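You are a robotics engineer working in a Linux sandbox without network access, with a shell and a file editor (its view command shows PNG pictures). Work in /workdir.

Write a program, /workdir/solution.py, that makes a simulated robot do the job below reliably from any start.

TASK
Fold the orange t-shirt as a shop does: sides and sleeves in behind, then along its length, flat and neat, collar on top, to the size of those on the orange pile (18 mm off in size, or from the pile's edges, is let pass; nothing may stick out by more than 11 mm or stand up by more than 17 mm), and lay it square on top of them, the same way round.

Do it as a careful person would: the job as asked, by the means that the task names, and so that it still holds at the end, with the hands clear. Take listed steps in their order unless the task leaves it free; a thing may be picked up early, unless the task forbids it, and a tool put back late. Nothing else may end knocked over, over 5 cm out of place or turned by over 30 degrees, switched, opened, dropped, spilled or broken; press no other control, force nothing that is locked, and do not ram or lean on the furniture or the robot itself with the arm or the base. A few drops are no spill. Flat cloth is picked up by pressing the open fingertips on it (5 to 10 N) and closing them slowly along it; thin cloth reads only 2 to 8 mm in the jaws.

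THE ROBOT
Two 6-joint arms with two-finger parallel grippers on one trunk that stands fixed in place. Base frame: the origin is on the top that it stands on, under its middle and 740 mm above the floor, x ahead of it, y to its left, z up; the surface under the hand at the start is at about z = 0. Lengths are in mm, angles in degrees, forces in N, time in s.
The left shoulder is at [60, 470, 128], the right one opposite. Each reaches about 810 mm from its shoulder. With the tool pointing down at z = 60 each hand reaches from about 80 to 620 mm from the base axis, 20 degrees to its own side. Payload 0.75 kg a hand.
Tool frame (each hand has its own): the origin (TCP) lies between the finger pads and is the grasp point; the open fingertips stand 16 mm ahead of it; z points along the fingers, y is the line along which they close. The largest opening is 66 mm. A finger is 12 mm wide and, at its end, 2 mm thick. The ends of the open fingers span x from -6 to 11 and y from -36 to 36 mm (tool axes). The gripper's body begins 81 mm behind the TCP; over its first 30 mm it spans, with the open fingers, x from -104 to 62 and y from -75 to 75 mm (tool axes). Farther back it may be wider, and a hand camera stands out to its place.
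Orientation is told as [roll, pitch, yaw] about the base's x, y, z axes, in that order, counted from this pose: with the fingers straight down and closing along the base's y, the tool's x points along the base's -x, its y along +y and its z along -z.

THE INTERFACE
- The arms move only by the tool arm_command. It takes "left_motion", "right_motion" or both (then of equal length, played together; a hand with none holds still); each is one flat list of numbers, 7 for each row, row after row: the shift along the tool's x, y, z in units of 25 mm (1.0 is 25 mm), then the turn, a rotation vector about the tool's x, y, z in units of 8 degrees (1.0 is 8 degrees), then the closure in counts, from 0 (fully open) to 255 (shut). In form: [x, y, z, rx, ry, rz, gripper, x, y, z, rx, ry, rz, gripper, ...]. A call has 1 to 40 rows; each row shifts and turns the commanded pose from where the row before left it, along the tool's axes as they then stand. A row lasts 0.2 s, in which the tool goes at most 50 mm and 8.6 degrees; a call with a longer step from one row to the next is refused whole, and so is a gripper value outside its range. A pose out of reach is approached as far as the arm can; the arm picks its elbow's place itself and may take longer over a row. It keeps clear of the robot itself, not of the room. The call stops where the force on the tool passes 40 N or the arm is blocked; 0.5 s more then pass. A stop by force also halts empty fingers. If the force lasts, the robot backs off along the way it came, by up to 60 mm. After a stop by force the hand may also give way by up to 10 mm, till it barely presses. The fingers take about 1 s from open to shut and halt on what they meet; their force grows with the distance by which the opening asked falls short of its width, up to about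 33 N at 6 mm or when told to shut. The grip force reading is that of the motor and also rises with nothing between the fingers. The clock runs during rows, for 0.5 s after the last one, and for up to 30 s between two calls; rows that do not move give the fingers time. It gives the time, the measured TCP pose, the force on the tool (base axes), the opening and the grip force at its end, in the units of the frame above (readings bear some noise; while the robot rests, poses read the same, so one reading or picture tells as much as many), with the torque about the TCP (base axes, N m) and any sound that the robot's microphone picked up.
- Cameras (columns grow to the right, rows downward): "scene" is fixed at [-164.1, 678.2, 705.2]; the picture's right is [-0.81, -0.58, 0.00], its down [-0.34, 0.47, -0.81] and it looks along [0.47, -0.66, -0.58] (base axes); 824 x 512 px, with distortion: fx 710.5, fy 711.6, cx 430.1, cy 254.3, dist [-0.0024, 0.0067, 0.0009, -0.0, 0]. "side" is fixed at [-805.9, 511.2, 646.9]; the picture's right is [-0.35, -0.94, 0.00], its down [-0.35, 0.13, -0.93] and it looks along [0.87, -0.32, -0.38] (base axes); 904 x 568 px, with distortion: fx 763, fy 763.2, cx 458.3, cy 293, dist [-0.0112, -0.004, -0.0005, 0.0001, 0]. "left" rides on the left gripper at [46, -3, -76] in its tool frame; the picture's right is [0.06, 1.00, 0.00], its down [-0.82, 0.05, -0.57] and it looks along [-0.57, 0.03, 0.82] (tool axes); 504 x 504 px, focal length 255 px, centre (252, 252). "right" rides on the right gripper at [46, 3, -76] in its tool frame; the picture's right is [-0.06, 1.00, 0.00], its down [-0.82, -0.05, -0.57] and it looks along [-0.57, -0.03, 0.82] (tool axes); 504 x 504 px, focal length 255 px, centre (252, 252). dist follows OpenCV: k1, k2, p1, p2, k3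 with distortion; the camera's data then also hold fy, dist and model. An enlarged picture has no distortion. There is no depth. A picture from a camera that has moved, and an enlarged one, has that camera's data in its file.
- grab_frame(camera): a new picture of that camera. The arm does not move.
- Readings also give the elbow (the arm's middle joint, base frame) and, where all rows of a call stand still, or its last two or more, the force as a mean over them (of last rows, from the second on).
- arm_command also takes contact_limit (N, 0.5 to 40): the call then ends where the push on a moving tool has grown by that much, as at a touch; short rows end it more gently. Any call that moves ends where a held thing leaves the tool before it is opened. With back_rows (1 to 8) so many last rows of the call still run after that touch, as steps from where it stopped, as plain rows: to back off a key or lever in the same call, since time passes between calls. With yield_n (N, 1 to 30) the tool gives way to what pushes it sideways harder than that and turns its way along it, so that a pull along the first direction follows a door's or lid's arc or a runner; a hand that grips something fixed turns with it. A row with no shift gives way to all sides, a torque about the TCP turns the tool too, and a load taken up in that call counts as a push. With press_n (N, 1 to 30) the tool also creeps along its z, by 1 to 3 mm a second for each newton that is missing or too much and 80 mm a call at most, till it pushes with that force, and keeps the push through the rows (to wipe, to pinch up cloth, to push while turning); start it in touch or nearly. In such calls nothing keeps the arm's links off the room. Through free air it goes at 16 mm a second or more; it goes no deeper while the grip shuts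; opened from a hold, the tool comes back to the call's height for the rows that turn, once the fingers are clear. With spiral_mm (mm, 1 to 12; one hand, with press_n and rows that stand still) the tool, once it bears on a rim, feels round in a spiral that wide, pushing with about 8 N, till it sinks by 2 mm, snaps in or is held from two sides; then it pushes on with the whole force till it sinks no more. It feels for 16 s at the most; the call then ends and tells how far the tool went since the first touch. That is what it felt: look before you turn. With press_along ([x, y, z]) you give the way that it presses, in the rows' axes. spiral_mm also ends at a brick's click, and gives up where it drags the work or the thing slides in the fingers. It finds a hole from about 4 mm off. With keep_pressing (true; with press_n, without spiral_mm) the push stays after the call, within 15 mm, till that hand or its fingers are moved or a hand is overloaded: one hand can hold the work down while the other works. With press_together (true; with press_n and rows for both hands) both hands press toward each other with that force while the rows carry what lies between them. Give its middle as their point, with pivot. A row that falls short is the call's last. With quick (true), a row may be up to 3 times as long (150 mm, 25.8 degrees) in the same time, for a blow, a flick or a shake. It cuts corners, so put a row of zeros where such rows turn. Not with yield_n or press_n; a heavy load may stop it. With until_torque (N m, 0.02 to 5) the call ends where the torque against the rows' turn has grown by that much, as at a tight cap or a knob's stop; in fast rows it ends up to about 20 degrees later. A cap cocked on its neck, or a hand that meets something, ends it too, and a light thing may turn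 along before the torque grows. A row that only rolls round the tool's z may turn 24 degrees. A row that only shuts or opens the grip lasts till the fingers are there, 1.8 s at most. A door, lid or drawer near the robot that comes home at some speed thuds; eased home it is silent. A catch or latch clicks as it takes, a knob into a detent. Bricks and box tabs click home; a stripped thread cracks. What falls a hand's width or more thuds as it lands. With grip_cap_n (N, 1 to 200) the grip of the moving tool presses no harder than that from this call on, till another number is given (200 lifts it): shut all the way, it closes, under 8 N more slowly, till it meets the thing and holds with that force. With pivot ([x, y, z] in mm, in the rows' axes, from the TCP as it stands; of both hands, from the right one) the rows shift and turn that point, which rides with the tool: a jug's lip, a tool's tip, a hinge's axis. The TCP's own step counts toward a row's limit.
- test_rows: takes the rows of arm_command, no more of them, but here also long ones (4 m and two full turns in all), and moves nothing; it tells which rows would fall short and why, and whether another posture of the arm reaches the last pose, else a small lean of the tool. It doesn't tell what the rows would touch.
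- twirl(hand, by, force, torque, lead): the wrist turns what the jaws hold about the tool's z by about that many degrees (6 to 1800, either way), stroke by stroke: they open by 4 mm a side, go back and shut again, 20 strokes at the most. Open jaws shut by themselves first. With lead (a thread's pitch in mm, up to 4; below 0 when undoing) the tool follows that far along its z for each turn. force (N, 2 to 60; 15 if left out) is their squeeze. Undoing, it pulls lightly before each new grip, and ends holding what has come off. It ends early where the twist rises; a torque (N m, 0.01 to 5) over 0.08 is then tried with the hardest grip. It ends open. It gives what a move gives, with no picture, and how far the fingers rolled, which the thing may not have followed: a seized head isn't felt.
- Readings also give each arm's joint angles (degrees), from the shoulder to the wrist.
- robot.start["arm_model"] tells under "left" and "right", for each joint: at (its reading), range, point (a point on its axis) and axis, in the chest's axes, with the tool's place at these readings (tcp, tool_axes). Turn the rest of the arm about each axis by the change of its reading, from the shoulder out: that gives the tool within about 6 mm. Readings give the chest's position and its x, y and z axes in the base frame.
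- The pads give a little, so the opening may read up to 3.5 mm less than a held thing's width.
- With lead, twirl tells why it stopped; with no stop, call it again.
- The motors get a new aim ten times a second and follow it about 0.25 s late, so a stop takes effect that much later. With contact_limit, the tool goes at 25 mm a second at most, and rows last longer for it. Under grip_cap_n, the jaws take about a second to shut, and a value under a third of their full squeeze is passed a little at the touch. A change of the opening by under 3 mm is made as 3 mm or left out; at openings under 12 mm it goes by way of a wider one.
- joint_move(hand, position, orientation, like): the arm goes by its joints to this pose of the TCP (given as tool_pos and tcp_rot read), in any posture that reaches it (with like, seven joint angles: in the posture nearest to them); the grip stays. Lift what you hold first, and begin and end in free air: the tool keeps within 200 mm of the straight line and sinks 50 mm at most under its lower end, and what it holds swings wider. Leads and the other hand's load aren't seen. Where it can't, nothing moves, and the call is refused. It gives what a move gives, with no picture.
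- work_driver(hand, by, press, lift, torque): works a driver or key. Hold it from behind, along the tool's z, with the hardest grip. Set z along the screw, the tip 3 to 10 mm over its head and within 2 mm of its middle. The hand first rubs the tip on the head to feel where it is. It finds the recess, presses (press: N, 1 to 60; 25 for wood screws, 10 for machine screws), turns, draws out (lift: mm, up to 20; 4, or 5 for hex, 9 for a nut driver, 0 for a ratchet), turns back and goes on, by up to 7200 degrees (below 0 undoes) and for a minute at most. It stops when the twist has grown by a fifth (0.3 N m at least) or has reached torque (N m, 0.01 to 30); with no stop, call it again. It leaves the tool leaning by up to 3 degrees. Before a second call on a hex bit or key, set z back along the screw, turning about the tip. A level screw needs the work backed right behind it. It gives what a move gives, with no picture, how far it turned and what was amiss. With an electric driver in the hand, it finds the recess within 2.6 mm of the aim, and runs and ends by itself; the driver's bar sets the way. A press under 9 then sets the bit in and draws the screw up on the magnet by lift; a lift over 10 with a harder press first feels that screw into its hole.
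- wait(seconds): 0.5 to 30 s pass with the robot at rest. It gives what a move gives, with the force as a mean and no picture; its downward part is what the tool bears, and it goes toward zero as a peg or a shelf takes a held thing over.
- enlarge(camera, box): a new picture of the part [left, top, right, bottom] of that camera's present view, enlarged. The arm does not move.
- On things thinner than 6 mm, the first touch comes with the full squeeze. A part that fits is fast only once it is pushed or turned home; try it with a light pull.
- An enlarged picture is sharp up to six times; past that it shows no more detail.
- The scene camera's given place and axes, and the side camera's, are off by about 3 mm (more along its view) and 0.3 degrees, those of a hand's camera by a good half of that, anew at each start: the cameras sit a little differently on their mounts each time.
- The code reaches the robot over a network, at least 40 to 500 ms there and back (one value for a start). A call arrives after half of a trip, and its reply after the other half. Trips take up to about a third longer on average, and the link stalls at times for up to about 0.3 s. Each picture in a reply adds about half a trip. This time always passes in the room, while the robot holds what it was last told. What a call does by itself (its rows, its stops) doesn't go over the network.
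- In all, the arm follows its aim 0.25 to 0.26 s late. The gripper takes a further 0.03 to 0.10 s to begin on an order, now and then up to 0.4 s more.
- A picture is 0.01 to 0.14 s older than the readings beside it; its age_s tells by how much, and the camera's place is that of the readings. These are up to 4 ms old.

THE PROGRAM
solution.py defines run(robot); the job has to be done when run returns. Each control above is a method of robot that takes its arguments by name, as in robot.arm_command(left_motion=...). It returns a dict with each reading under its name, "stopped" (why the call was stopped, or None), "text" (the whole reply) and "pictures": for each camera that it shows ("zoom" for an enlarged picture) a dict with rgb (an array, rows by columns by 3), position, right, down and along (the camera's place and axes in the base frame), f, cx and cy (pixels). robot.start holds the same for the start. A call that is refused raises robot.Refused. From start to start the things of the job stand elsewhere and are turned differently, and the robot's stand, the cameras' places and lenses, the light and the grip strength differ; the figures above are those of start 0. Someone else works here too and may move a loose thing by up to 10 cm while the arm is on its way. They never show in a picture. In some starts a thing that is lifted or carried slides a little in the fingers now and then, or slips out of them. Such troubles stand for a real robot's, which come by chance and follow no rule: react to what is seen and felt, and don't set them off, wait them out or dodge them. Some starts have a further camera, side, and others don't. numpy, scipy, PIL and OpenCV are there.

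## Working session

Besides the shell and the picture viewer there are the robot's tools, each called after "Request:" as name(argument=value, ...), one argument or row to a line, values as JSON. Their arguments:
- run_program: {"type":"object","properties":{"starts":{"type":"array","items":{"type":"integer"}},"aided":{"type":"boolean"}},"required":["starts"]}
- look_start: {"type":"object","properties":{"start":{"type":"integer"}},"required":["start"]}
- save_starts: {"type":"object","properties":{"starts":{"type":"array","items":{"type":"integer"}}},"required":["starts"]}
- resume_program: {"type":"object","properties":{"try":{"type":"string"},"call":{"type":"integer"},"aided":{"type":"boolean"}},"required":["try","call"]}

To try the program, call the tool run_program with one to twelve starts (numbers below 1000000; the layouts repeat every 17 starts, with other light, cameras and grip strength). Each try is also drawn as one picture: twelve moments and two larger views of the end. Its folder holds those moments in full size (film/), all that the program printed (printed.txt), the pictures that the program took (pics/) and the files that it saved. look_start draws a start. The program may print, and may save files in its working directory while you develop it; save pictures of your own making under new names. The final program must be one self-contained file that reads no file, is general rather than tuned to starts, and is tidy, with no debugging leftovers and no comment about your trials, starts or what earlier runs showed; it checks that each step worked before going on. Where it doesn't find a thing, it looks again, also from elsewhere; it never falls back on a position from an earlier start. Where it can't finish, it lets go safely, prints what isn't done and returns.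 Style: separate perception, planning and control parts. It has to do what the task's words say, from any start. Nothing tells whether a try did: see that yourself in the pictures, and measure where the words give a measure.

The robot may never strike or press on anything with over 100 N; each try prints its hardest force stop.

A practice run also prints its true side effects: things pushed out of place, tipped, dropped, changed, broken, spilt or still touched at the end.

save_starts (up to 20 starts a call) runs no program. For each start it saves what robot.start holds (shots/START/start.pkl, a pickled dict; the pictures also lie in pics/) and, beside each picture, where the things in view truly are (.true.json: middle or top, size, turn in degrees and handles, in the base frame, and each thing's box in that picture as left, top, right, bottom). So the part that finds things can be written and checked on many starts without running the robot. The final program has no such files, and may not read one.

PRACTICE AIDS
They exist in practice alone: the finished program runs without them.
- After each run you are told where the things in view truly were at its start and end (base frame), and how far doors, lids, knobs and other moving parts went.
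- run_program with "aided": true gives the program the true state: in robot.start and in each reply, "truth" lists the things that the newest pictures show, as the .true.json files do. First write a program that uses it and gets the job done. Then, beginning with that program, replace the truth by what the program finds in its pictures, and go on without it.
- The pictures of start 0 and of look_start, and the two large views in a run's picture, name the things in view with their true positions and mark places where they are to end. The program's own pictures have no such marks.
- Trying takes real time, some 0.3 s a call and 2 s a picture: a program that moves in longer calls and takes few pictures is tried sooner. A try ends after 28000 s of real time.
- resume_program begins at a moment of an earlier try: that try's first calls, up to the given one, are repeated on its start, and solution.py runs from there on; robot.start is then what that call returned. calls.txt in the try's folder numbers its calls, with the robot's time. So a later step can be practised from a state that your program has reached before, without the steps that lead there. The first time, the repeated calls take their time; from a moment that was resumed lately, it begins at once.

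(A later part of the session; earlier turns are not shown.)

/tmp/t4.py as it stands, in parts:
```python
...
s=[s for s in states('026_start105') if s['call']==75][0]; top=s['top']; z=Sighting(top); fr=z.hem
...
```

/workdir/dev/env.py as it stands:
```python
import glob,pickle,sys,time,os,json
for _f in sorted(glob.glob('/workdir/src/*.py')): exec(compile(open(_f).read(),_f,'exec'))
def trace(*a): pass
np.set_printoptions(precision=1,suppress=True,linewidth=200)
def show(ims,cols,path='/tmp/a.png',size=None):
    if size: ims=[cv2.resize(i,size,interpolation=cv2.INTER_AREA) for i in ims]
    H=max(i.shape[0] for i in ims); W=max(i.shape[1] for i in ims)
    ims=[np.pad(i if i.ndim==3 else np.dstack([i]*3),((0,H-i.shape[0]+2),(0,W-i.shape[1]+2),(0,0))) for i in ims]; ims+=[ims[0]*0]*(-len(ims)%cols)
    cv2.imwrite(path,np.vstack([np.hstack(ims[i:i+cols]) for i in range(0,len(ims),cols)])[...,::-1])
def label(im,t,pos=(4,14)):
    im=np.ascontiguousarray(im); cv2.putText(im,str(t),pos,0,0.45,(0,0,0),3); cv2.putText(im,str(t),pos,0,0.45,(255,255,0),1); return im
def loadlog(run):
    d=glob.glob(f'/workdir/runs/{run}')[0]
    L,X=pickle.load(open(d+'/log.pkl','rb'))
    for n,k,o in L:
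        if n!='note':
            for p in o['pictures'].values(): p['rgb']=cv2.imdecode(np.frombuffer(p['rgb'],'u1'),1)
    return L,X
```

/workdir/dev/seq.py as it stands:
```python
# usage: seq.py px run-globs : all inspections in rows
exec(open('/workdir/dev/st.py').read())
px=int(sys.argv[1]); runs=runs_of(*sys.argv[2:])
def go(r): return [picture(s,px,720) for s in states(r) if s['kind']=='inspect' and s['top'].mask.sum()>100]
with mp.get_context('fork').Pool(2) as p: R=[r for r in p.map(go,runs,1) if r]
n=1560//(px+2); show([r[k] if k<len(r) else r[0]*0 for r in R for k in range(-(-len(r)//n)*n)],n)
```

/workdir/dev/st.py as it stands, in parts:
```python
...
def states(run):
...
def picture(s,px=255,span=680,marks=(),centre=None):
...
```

View /tmp/b.png

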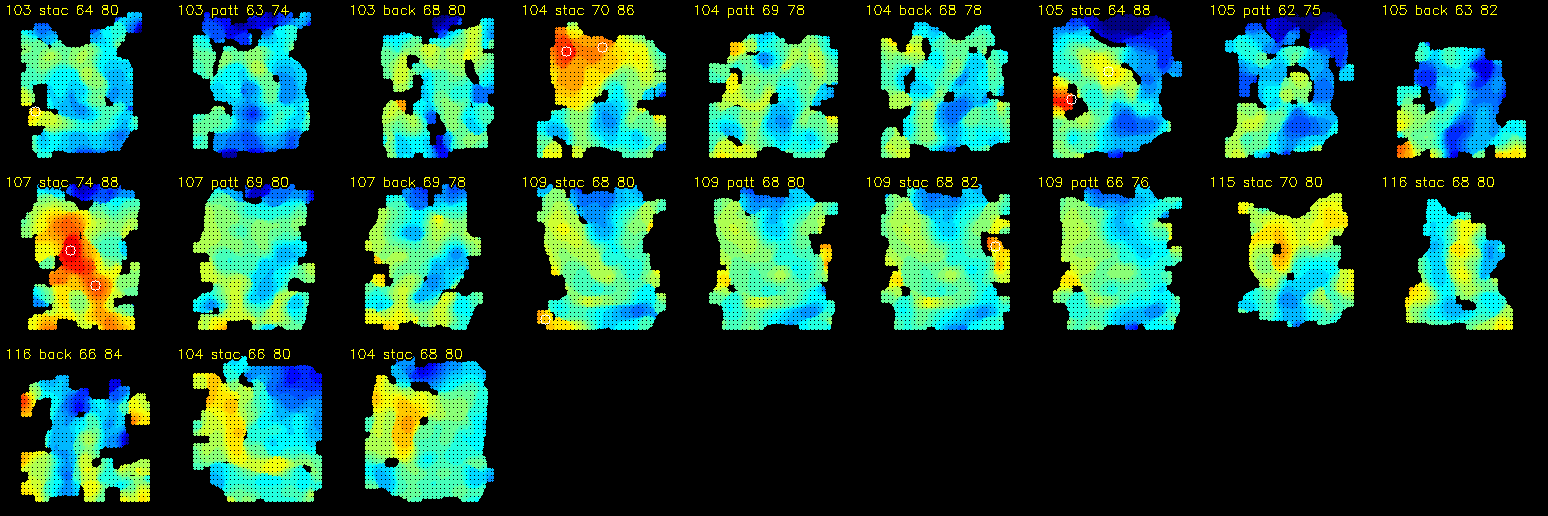

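View /tmp/a.png

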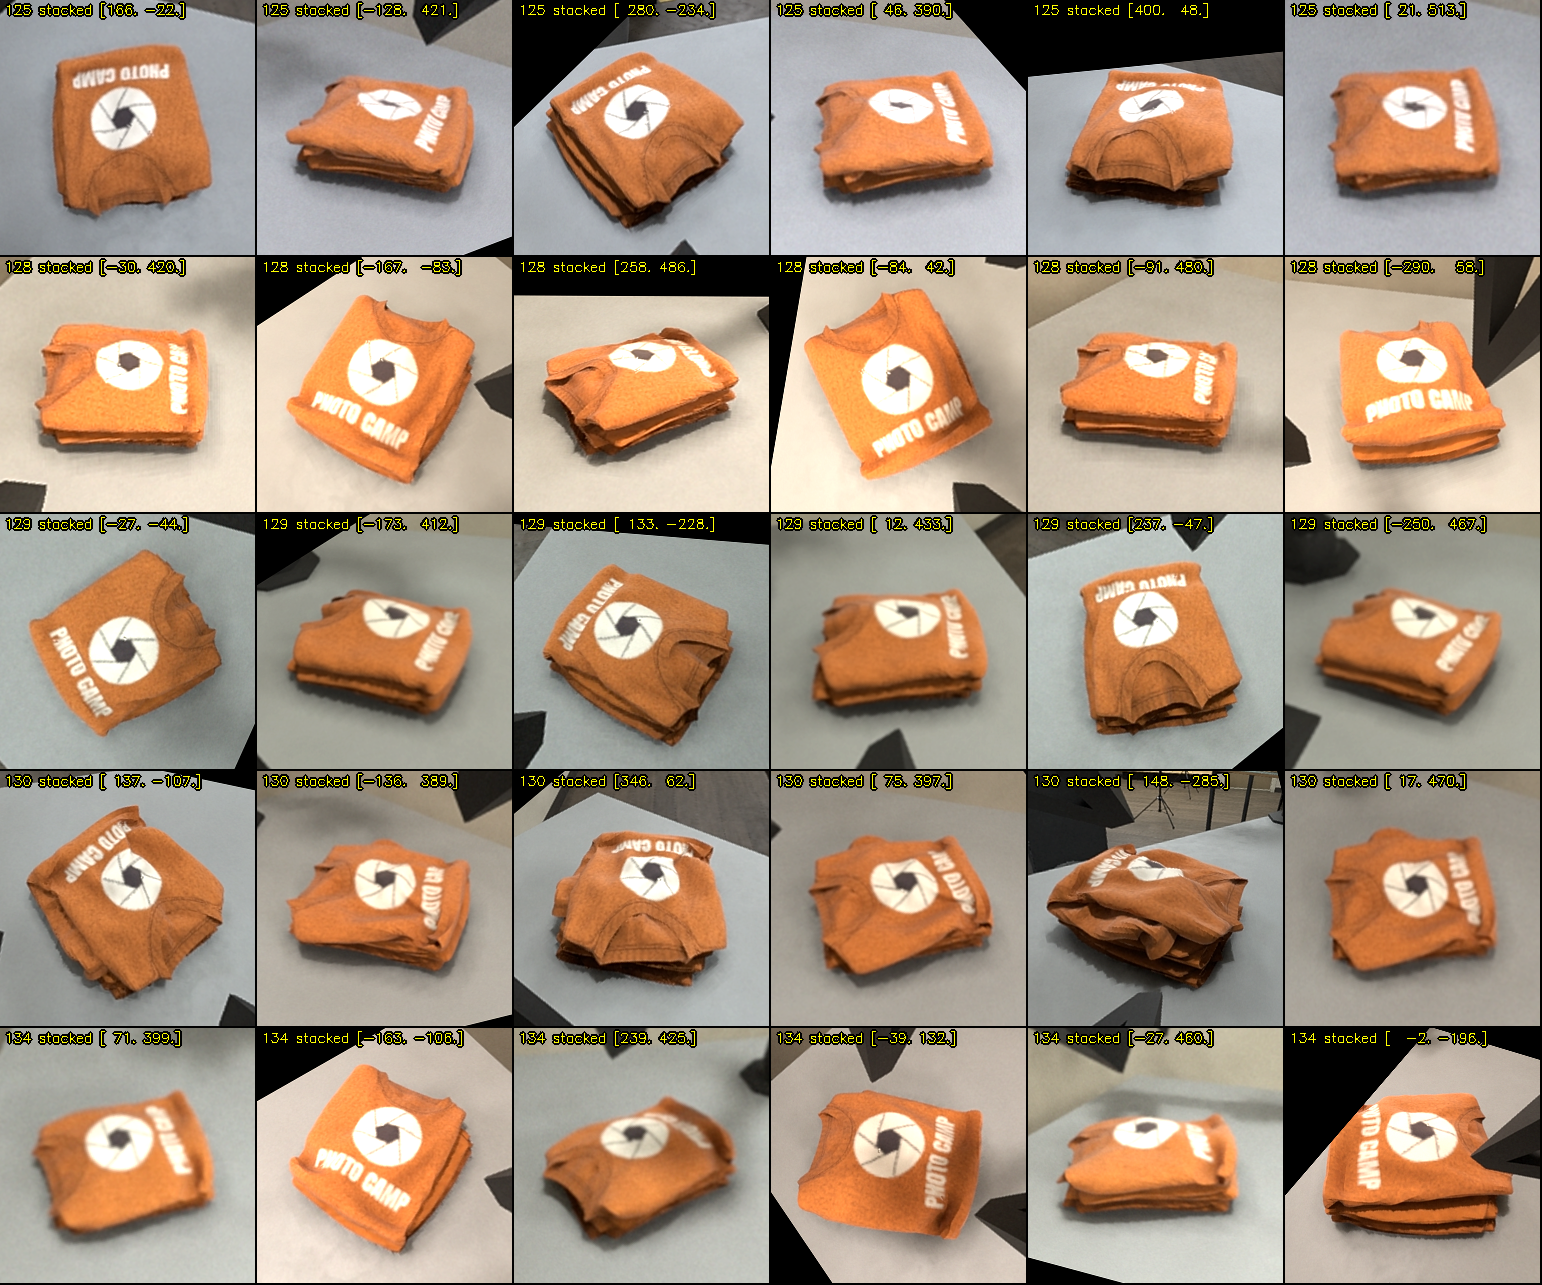

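```bash
cd /workdir; OMP_NUM_THREADS=1 python3 dev/seq.py 170 '029_start119' '029_start12[3579]' '029_start13[04]'; for s in 123 125; do grep -B6 "^# trouble" runs/029_start$s/trace.txt | cut -c1-190; done; grep -E "^# (half|regular|strip|pinched|trouble|lay hem)" runs/029_start119/trace.txt | tail -16 | cut -c1-150; grep -E "^# (half|regular|strip|flat)" runs/029_start12[79]/trace.txt runs/029_start13[04]/trace.txt| cut -c15-150
```

```text
36 arm_command rows=5 t=65.6 real=46 {} l:[144.8, 24.2, 16.6] F[0.2, 4.0, 10.9] g3.1
# pinched left [0.8, -0.9, -2.3] 3.1 [-25.9, 4.0] 9.5
37 arm_command rows=31 t=72.8 real=137 {} l:[553.1, 474.1, 82.1] F[-10.4, -0.3, -0.7] g2.7
38 arm_command rows=8 t=75.3 real=40 {'quick': True} r:[276.0, -126.4, 422.5] F[-5.0, -8.0, -11.1] g65.9
39 grab_frame {'camera': 'right'} real=6
# tail 1
# trouble the cloth is out of reach
22 arm_command rows=5 t=43.9 real=132 {} l:[172.7, 195.6, 20.1] F[0.0, 1.3, 13.4] g7.7
# pinched left [0.1, 1.8, -3.6] 7.7 [-2.3, -3.0] 14.9
23 arm_command rows=35 t=51.9 real=140 {} l:[368.4, 554.4, 93.2] F[-0.7, -0.4, 1.9] g3.8
24 arm_command rows=8 t=54.6 real=47 {'quick': True} r:[271.6, -127.8, 426.6] F[-6.3, -5.9, -9.8] g66.0
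25 grab_frame {'camera': 'right'} real=7
# tail 1
# trouble the cloth is out of reach
--
# options []
35 arm_command rows=10 t=72.3 real=3 {'quick': True} l:[383.7, 228.0, 78.7] F[0.3, -0.3, 2.6] g32.9 r:[327.9, -454.5, 261.5] F[-2.4, -0.1, -2.0] g66.0
36 arm_command rows=3 t=73.7 real=2 {} l:[385.1, 227.7, 42.9] F[0.6, -0.2, 3.0] g32.9
37 arm_command rows=4 t=75.3 real=15 {} l:[386.7, 229.0, 20.1] F[-0.7, -0.6, 15.3] g32.9
38 arm_command rows=5 t=82.4 real=138 {} l:[389.0, 229.1, 20.7] F[0.2, -1.1, 15.1] g0.0
# pinched left [-3.0, 0.3, -4.1] 0.0 [0.0, 0.0] 12.1
# trouble the left hand holds no cloth
# pinched right [-1.3, -0.4, -3.5] 8.5 [-3.1, 2.2] 14.0 left [-0.3, -0.6, -2.9] 3.4 [-15.3, 10.8] 12.5
# lay hem right [[455.7, -162.7, 0.0], [460.1, 144.8, 0.0]] [306.0, 64.0] -157.5 True 0.0 0.0
# pinched right [-1.4, -2.0, -1.8] 2.4 [0.0, 0.0] 11.1 left [-3.3, 3.2, -4.7] 2.4 [0.0, 0.0] 12.8
# pinched right [-0.2, -0.0, -2.9] 3.4 [-13.8, -5.9] 11.4 left [-3.9, -0.6, -8.7] 7.1 [28.9, 8.2] 10.8
# half 103.3 2.7 -210.0 221.0
# regular 467.5 197.0 6.9 [-1.1, 0.4]
# pinched right [-1.1, -1.6, -1.2] 2.0 [2.1, -3.1] 10.7 left [1.3, 4.5, -3.3] 7.8 [0.0, 0.0] 13.2
# strip [177.5, 180.9] [-24.3, -12.2]
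# regular 475.0 179.4 6.0 [-6.5, -11.8]
# half 88.2 1.3 175.0 224.0
# regular 475.5 197.0 3.1 [-7.9, -4.4]
# half 91.2 -0.8 0.0 0.0
# regular 474.0 197.0 6.0 [-4.9, -19.1]
# pinched right [0.9, -3.1, -2.3] 6.8 [0.0, 0.0] 13.7
# pinched left [0.1, 3.0, -4.1] 3.1 [-2.0, -14.9] 10.1
# pinched right [-0.3, -2.0, -3.2] 7.1 [-1.4, 7.4] 11.6
127/trace.txt:# flat [-7.5, 14.5] 0 0
127/trace.txt:# half 101.7 -0.3 -205.0 223.0
127/trace.txt:# regular 468.0 197.0 1.6 [4.2, 3.1]
127/trace.txt:# strip [184.7, 192.9] [-17.1, -0.2]
127/trace.txt:# regular 473.5 189.3 31.6 [3.2, 4.8]
127/trace.txt:# half 96.8 0.6 -220.0 226.0
127/trace.txt:# regular 472.5 197.0 3.2 [2.9, 6.3]
127/trace.txt:# strip [175.0, 188.5] [-26.8, -4.6]
127/trace.txt:# regular 473.5 182.5 7.6 None
127/trace.txt:# half 86.9 -0.3 109.0 227.0
127/trace.txt:# regular 472.0 197.0 2.4 None
127/trace.txt:# half 95.6 2.1 118.0 175.0
127/trace.txt:# regular 475.0 197.0 7.6 None
127/trace.txt:# flat [-8.7, -17.7] 0 0
127/trace.txt:# half 100.1 -0.8 -239.0 226.0
127/trace.txt:# regular 482.0 197.0 1.5 [0.5, -4.0]
127/trace.txt:# strip [206.3, 185.0] [4.5, -8.1]
127/trace.txt:# regular 478.0 194.5 1.9 [0.6, -12.3]
129/trace.txt:# flat [-16.8, -8.7] 0 0
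129/trace.txt:# half 103.1 -1.4 -226.0 220.0
129/trace.txt:# regular 469.0 197.0 4.3 [-0.2, -7.6]
129/trace.txt:# strip [200.2, 186.5] [-1.7, -6.6]
129/trace.txt:# regular 476.0 192.6 5.0 [0.4, -6.9]
130/trace.txt:# flat [-12.5, -22.5] 0 0
130/trace.txt:# half 101.5 0.3 -214.0 227.0
130/trace.txt:# regular 471.0 197.0 2.8 [4.0, 3.7]
130/trace.txt:# strip [198.3, 189.2] [-3.6, -3.9]
130/trace.txt:# regular 479.5 193.2 9.6 [-1.6, 3.8]
134/trace.txt:# flat [-5.1, -42.2] 944 0
134/trace.txt:# flat [0.5, -15.4] 148 0
134/trace.txt:# half 101.2 -0.6 -230.0 228.0
134/trace.txt:# regular 476.0 197.0 2.2 [9.3, -5.0]
134/trace.txt:# strip [196.4, 184.5] [-5.5, -8.6]
134/trace.txt:# regular 470.0 189.8 2.9 [14.7, -11.3]
```

View /tmp/a.png

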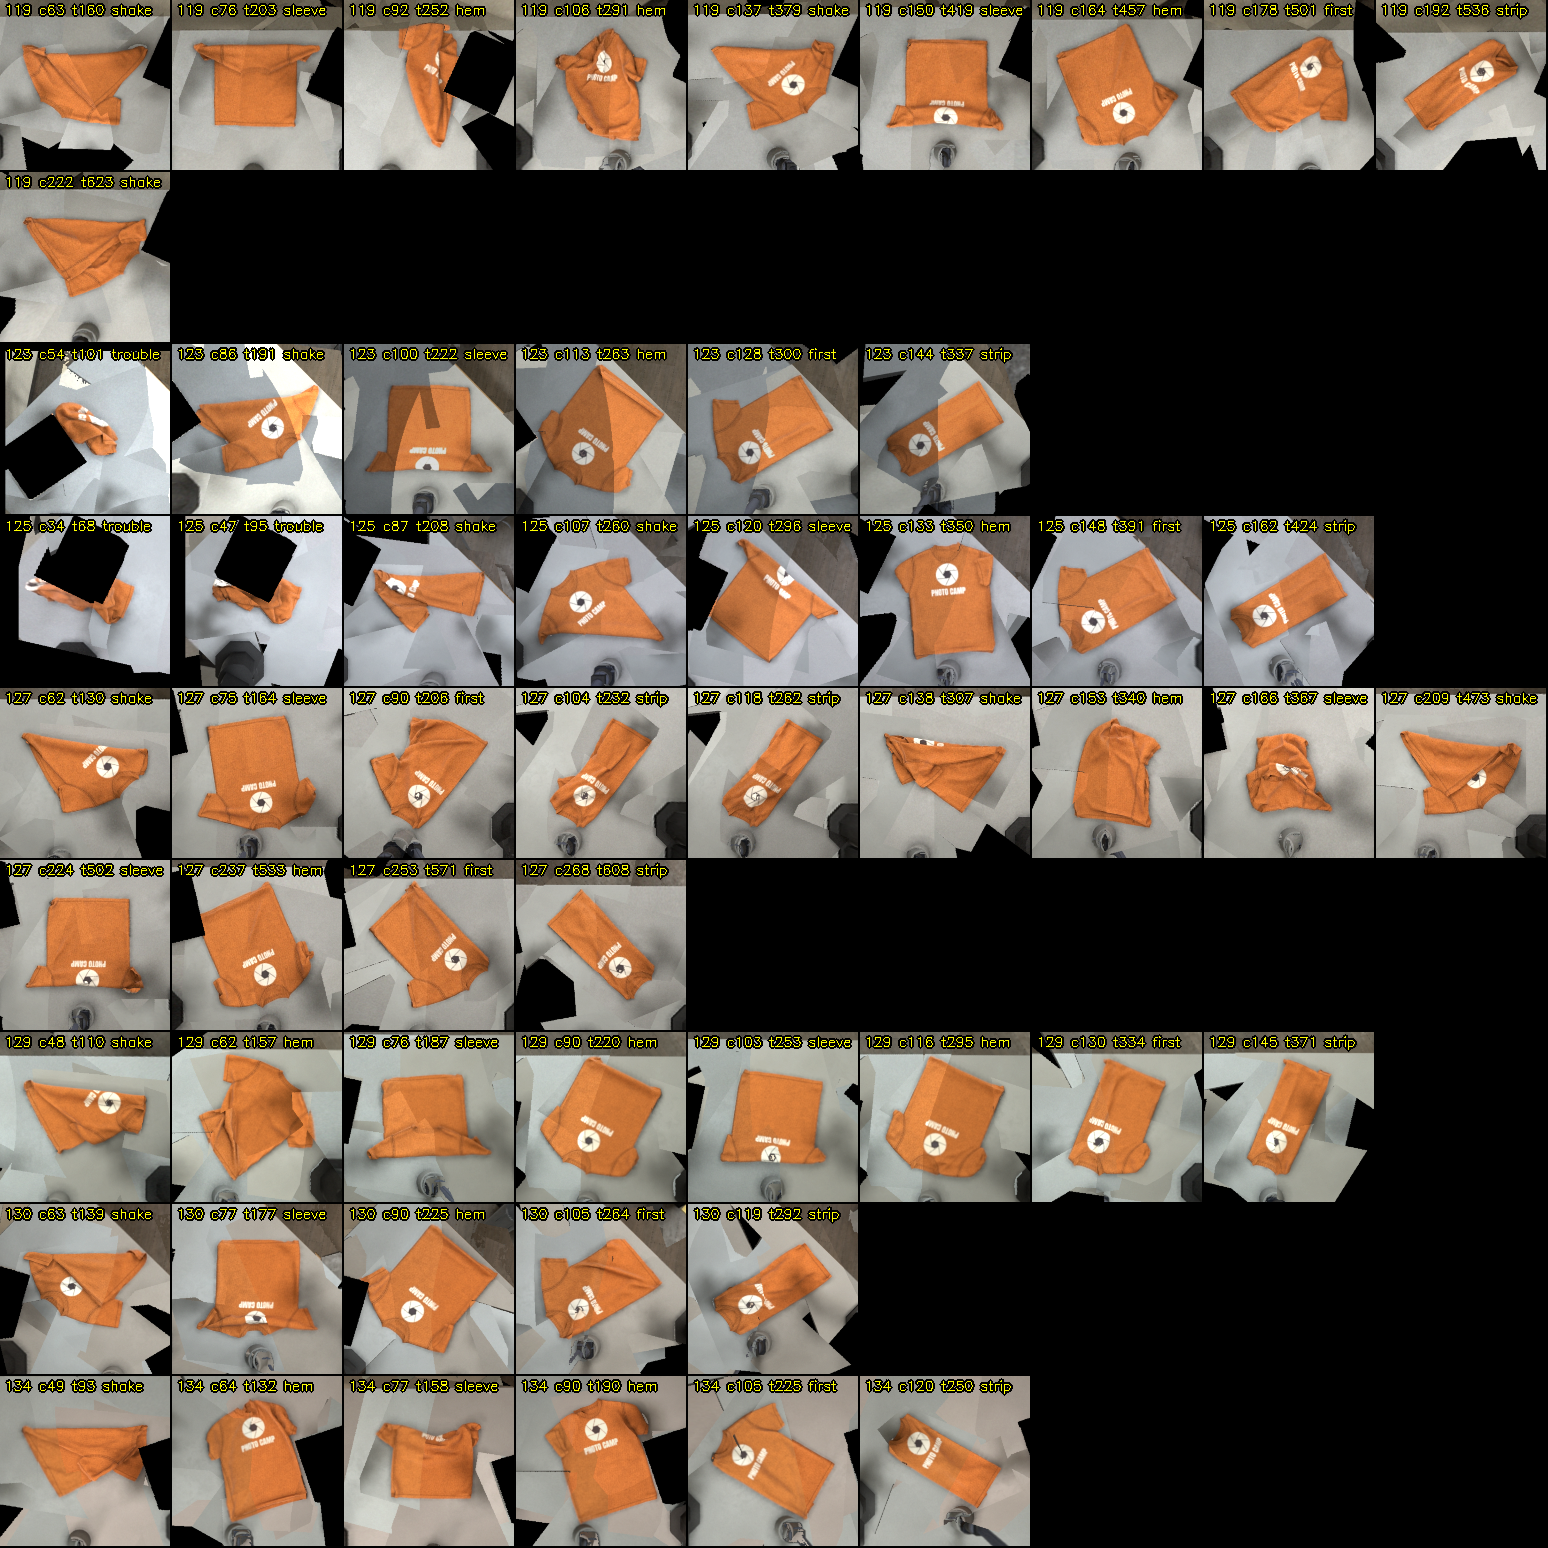

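```bash
cd /workdir; for d in runs/02[69]_start*; do awk -v s=${d##*t} '/^# flat/{F=$3 $4} /^# lay plan|^# tuck plan/{R=$0} /^# first [TF]/{f=1; L=$0; RR=R} f&&/^# pinched/{P=$0} f&&/^# placed/{Q=$0} f&&/^# half/{n=split(L,a," "); split(P,p," "); print s, substr(RR,7), "|", a[3],a[4],a[5],a[n-2] a[n-1],a[n], "gaps",p[7],p[15],"tilt",p[8] p[9],p[16] p[17],"|", substr($0,8); f=0}' $d/trace.txt; done | sed 's/\.0\b//g'; cat > /tmp/t6.py <<'EOF'
exec(open('/workdir/dev/st.py').read())
R=[]
for run,calls in(('029_start119',(164,178,192)),('029_start127',(75,90,104)),('029_start130',(90,105,119)),('026_start113',(229,243,258))):
    R+=[picture(s,250,600) for s in states(run) if s['call'] in calls and s['kind']=='inspect']
show(R,6)
EOF
python3 /tmp/t6.py
```

```text
103 plan 80 48.6 100.8 | False left 1 [258,-16] 120 gaps 6.8 3.2 tilt [3.5,1.2] [-41.1,-3] | 96.2 0.2 -239 220
104 plan 80 33 95.4 | False right 1 [386,96] -45 gaps 3.2 2.2 tilt [-2.9,-2.4] [2.9,2.4] | 98.2 -0.7 -239 220
105 plan 80 40.4 123.5 | False left 1 [210,16] 112.5 gaps 3.2 3.2 tilt [3.7,-0.7] [-40.4,19.7] | 100.7 1.1 -240 224
107 plan 45 39.9 29.7 | False right 1 [338,-128] -127.5 gaps 7.2 3.6 tilt [-20.7,-8.7] [13.8,5.8] | 104.3 -1.1 -237 221
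109 plan 80 39.4 -16.9 | False left 1 [274,-128] 127.5 gaps 7.6 6.9 tilt [-23.2,12.4] [-3,2.2] | 103.4 -0.9 -237 221
110 plan 80 34.3 23.6 | False right 1 [418,-80] -135 gaps 3.6 3.6 tilt [-14,-5.5] [29.8,3.3] | 103.6 0.5 -234 226
113 plan 80 33.2 -20 | False left 1 [242,-48] 120 gaps 7 6.5 tilt [-2.9,2.4] [0,0] | 99.3 -0.2 -241 221
113 plan 80 40.1 111.5 | False left 1 [242,-48] 120 gaps 3.4 2.1 tilt [3.7,0.6] [-37.5,-0.6] | 102.7 1.5 -224 220
115 plan 80 40 -37.8 | False right 1 [402,80] -52.5 gaps 2.7 2.7 tilt [33.7,0.2] [-25.4,6.7] | 94.6 -0.7 -229 224
116 plan 80 106.8 114.9 | False left 1 [194,0] 112.5 gaps 3.5 2.6 tilt [0,0] [-50.1,15.7] | 99.3 1.3 -234 220
119 plan 80 38.3 96.7 | False right 1 [402,80] -60 gaps 3.4 7.1 tilt [-13.8,-5.9] [28.9,8.2] | 103.3 2.7 -210 221
120 plan 80 49.7 113.1 | False left 1 [258,-16] 120 gaps 3.2 8.6 tilt [3.7,0.5] [-41.2,0.4] | 102.6 -0.7 -240 230
121 plan 45 43.9 37.3 | False left 1 [274,64] 52.5 gaps 3.4 3.1 tilt [14.5,3.9] [-28.9,-7.9] | 104.3 -0.6 -241 224
123 plan 80 35.7 -22.8 | False left 1 [242,-32] 120 gaps 3.4 3.6 tilt [-9,6.8] [0,0] | 96.1 -0.2 -232 227
125 plan 80 48.9 114.9 | False left 1 [258,-16] 120 gaps 3.1 2.9 tilt [3.7,0.3] [-37.5,1.6] | 99.3 -0.2 -240 222
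127 plan 45 60 -48.5 | False left 1 [290,-128] 142.5 gaps 3.2 2.4 tilt [-39.1,-13.1] [11,2.2] | 101.7 -0.3 -205 223
127 plan 80 37.3 22.5 | False right 1 [402,-80] -135 gaps 6.6 7.7 tilt [-13.9,-5.7] [26,3.4] | 100.1 -0.8 -239 226
128 plan 80 39.5 44.4 | False left 1 [242,64] 60 gaps 6.7 7.4 tilt [14.4,4] [-32.5,-9.1] | 101.7 -1.3 -241 225
129  plan 14.7 | True left -1 [347.3,-68.2] 156.3 gaps 8.7 2.7 tilt [-10.3,4.5] [29.7,-4.5] | 103.1 -1.4 -226 220
130 plan 80 31 -19.6 | False left 1 [226,-48] 120 gaps 7.5 6.5 tilt [-2.9,2.4] [0,0] | 101.5 0.3 -214 227
131 plan 80 34.3 103.6 | False left 1 [242,-32] 112.5 gaps 6.7 7.4 tilt [0,0] [-37.5,-0.9] | 104.7 0.8 -241 223
134 plan 80 37.1 44.1 | False left 1 [242,80] 60 gaps 3.1 3.1 tilt [10.8,3.1] [-33.4,-4.9] | 101.2 -0.6 -230 228
135 plan 80 37.6 104.9 | False left 1 [258,-16] 112.5 gaps 7 2.9 tilt [0,0] [-37.5,-0.1] | 102.5 0.1 -244 225
```

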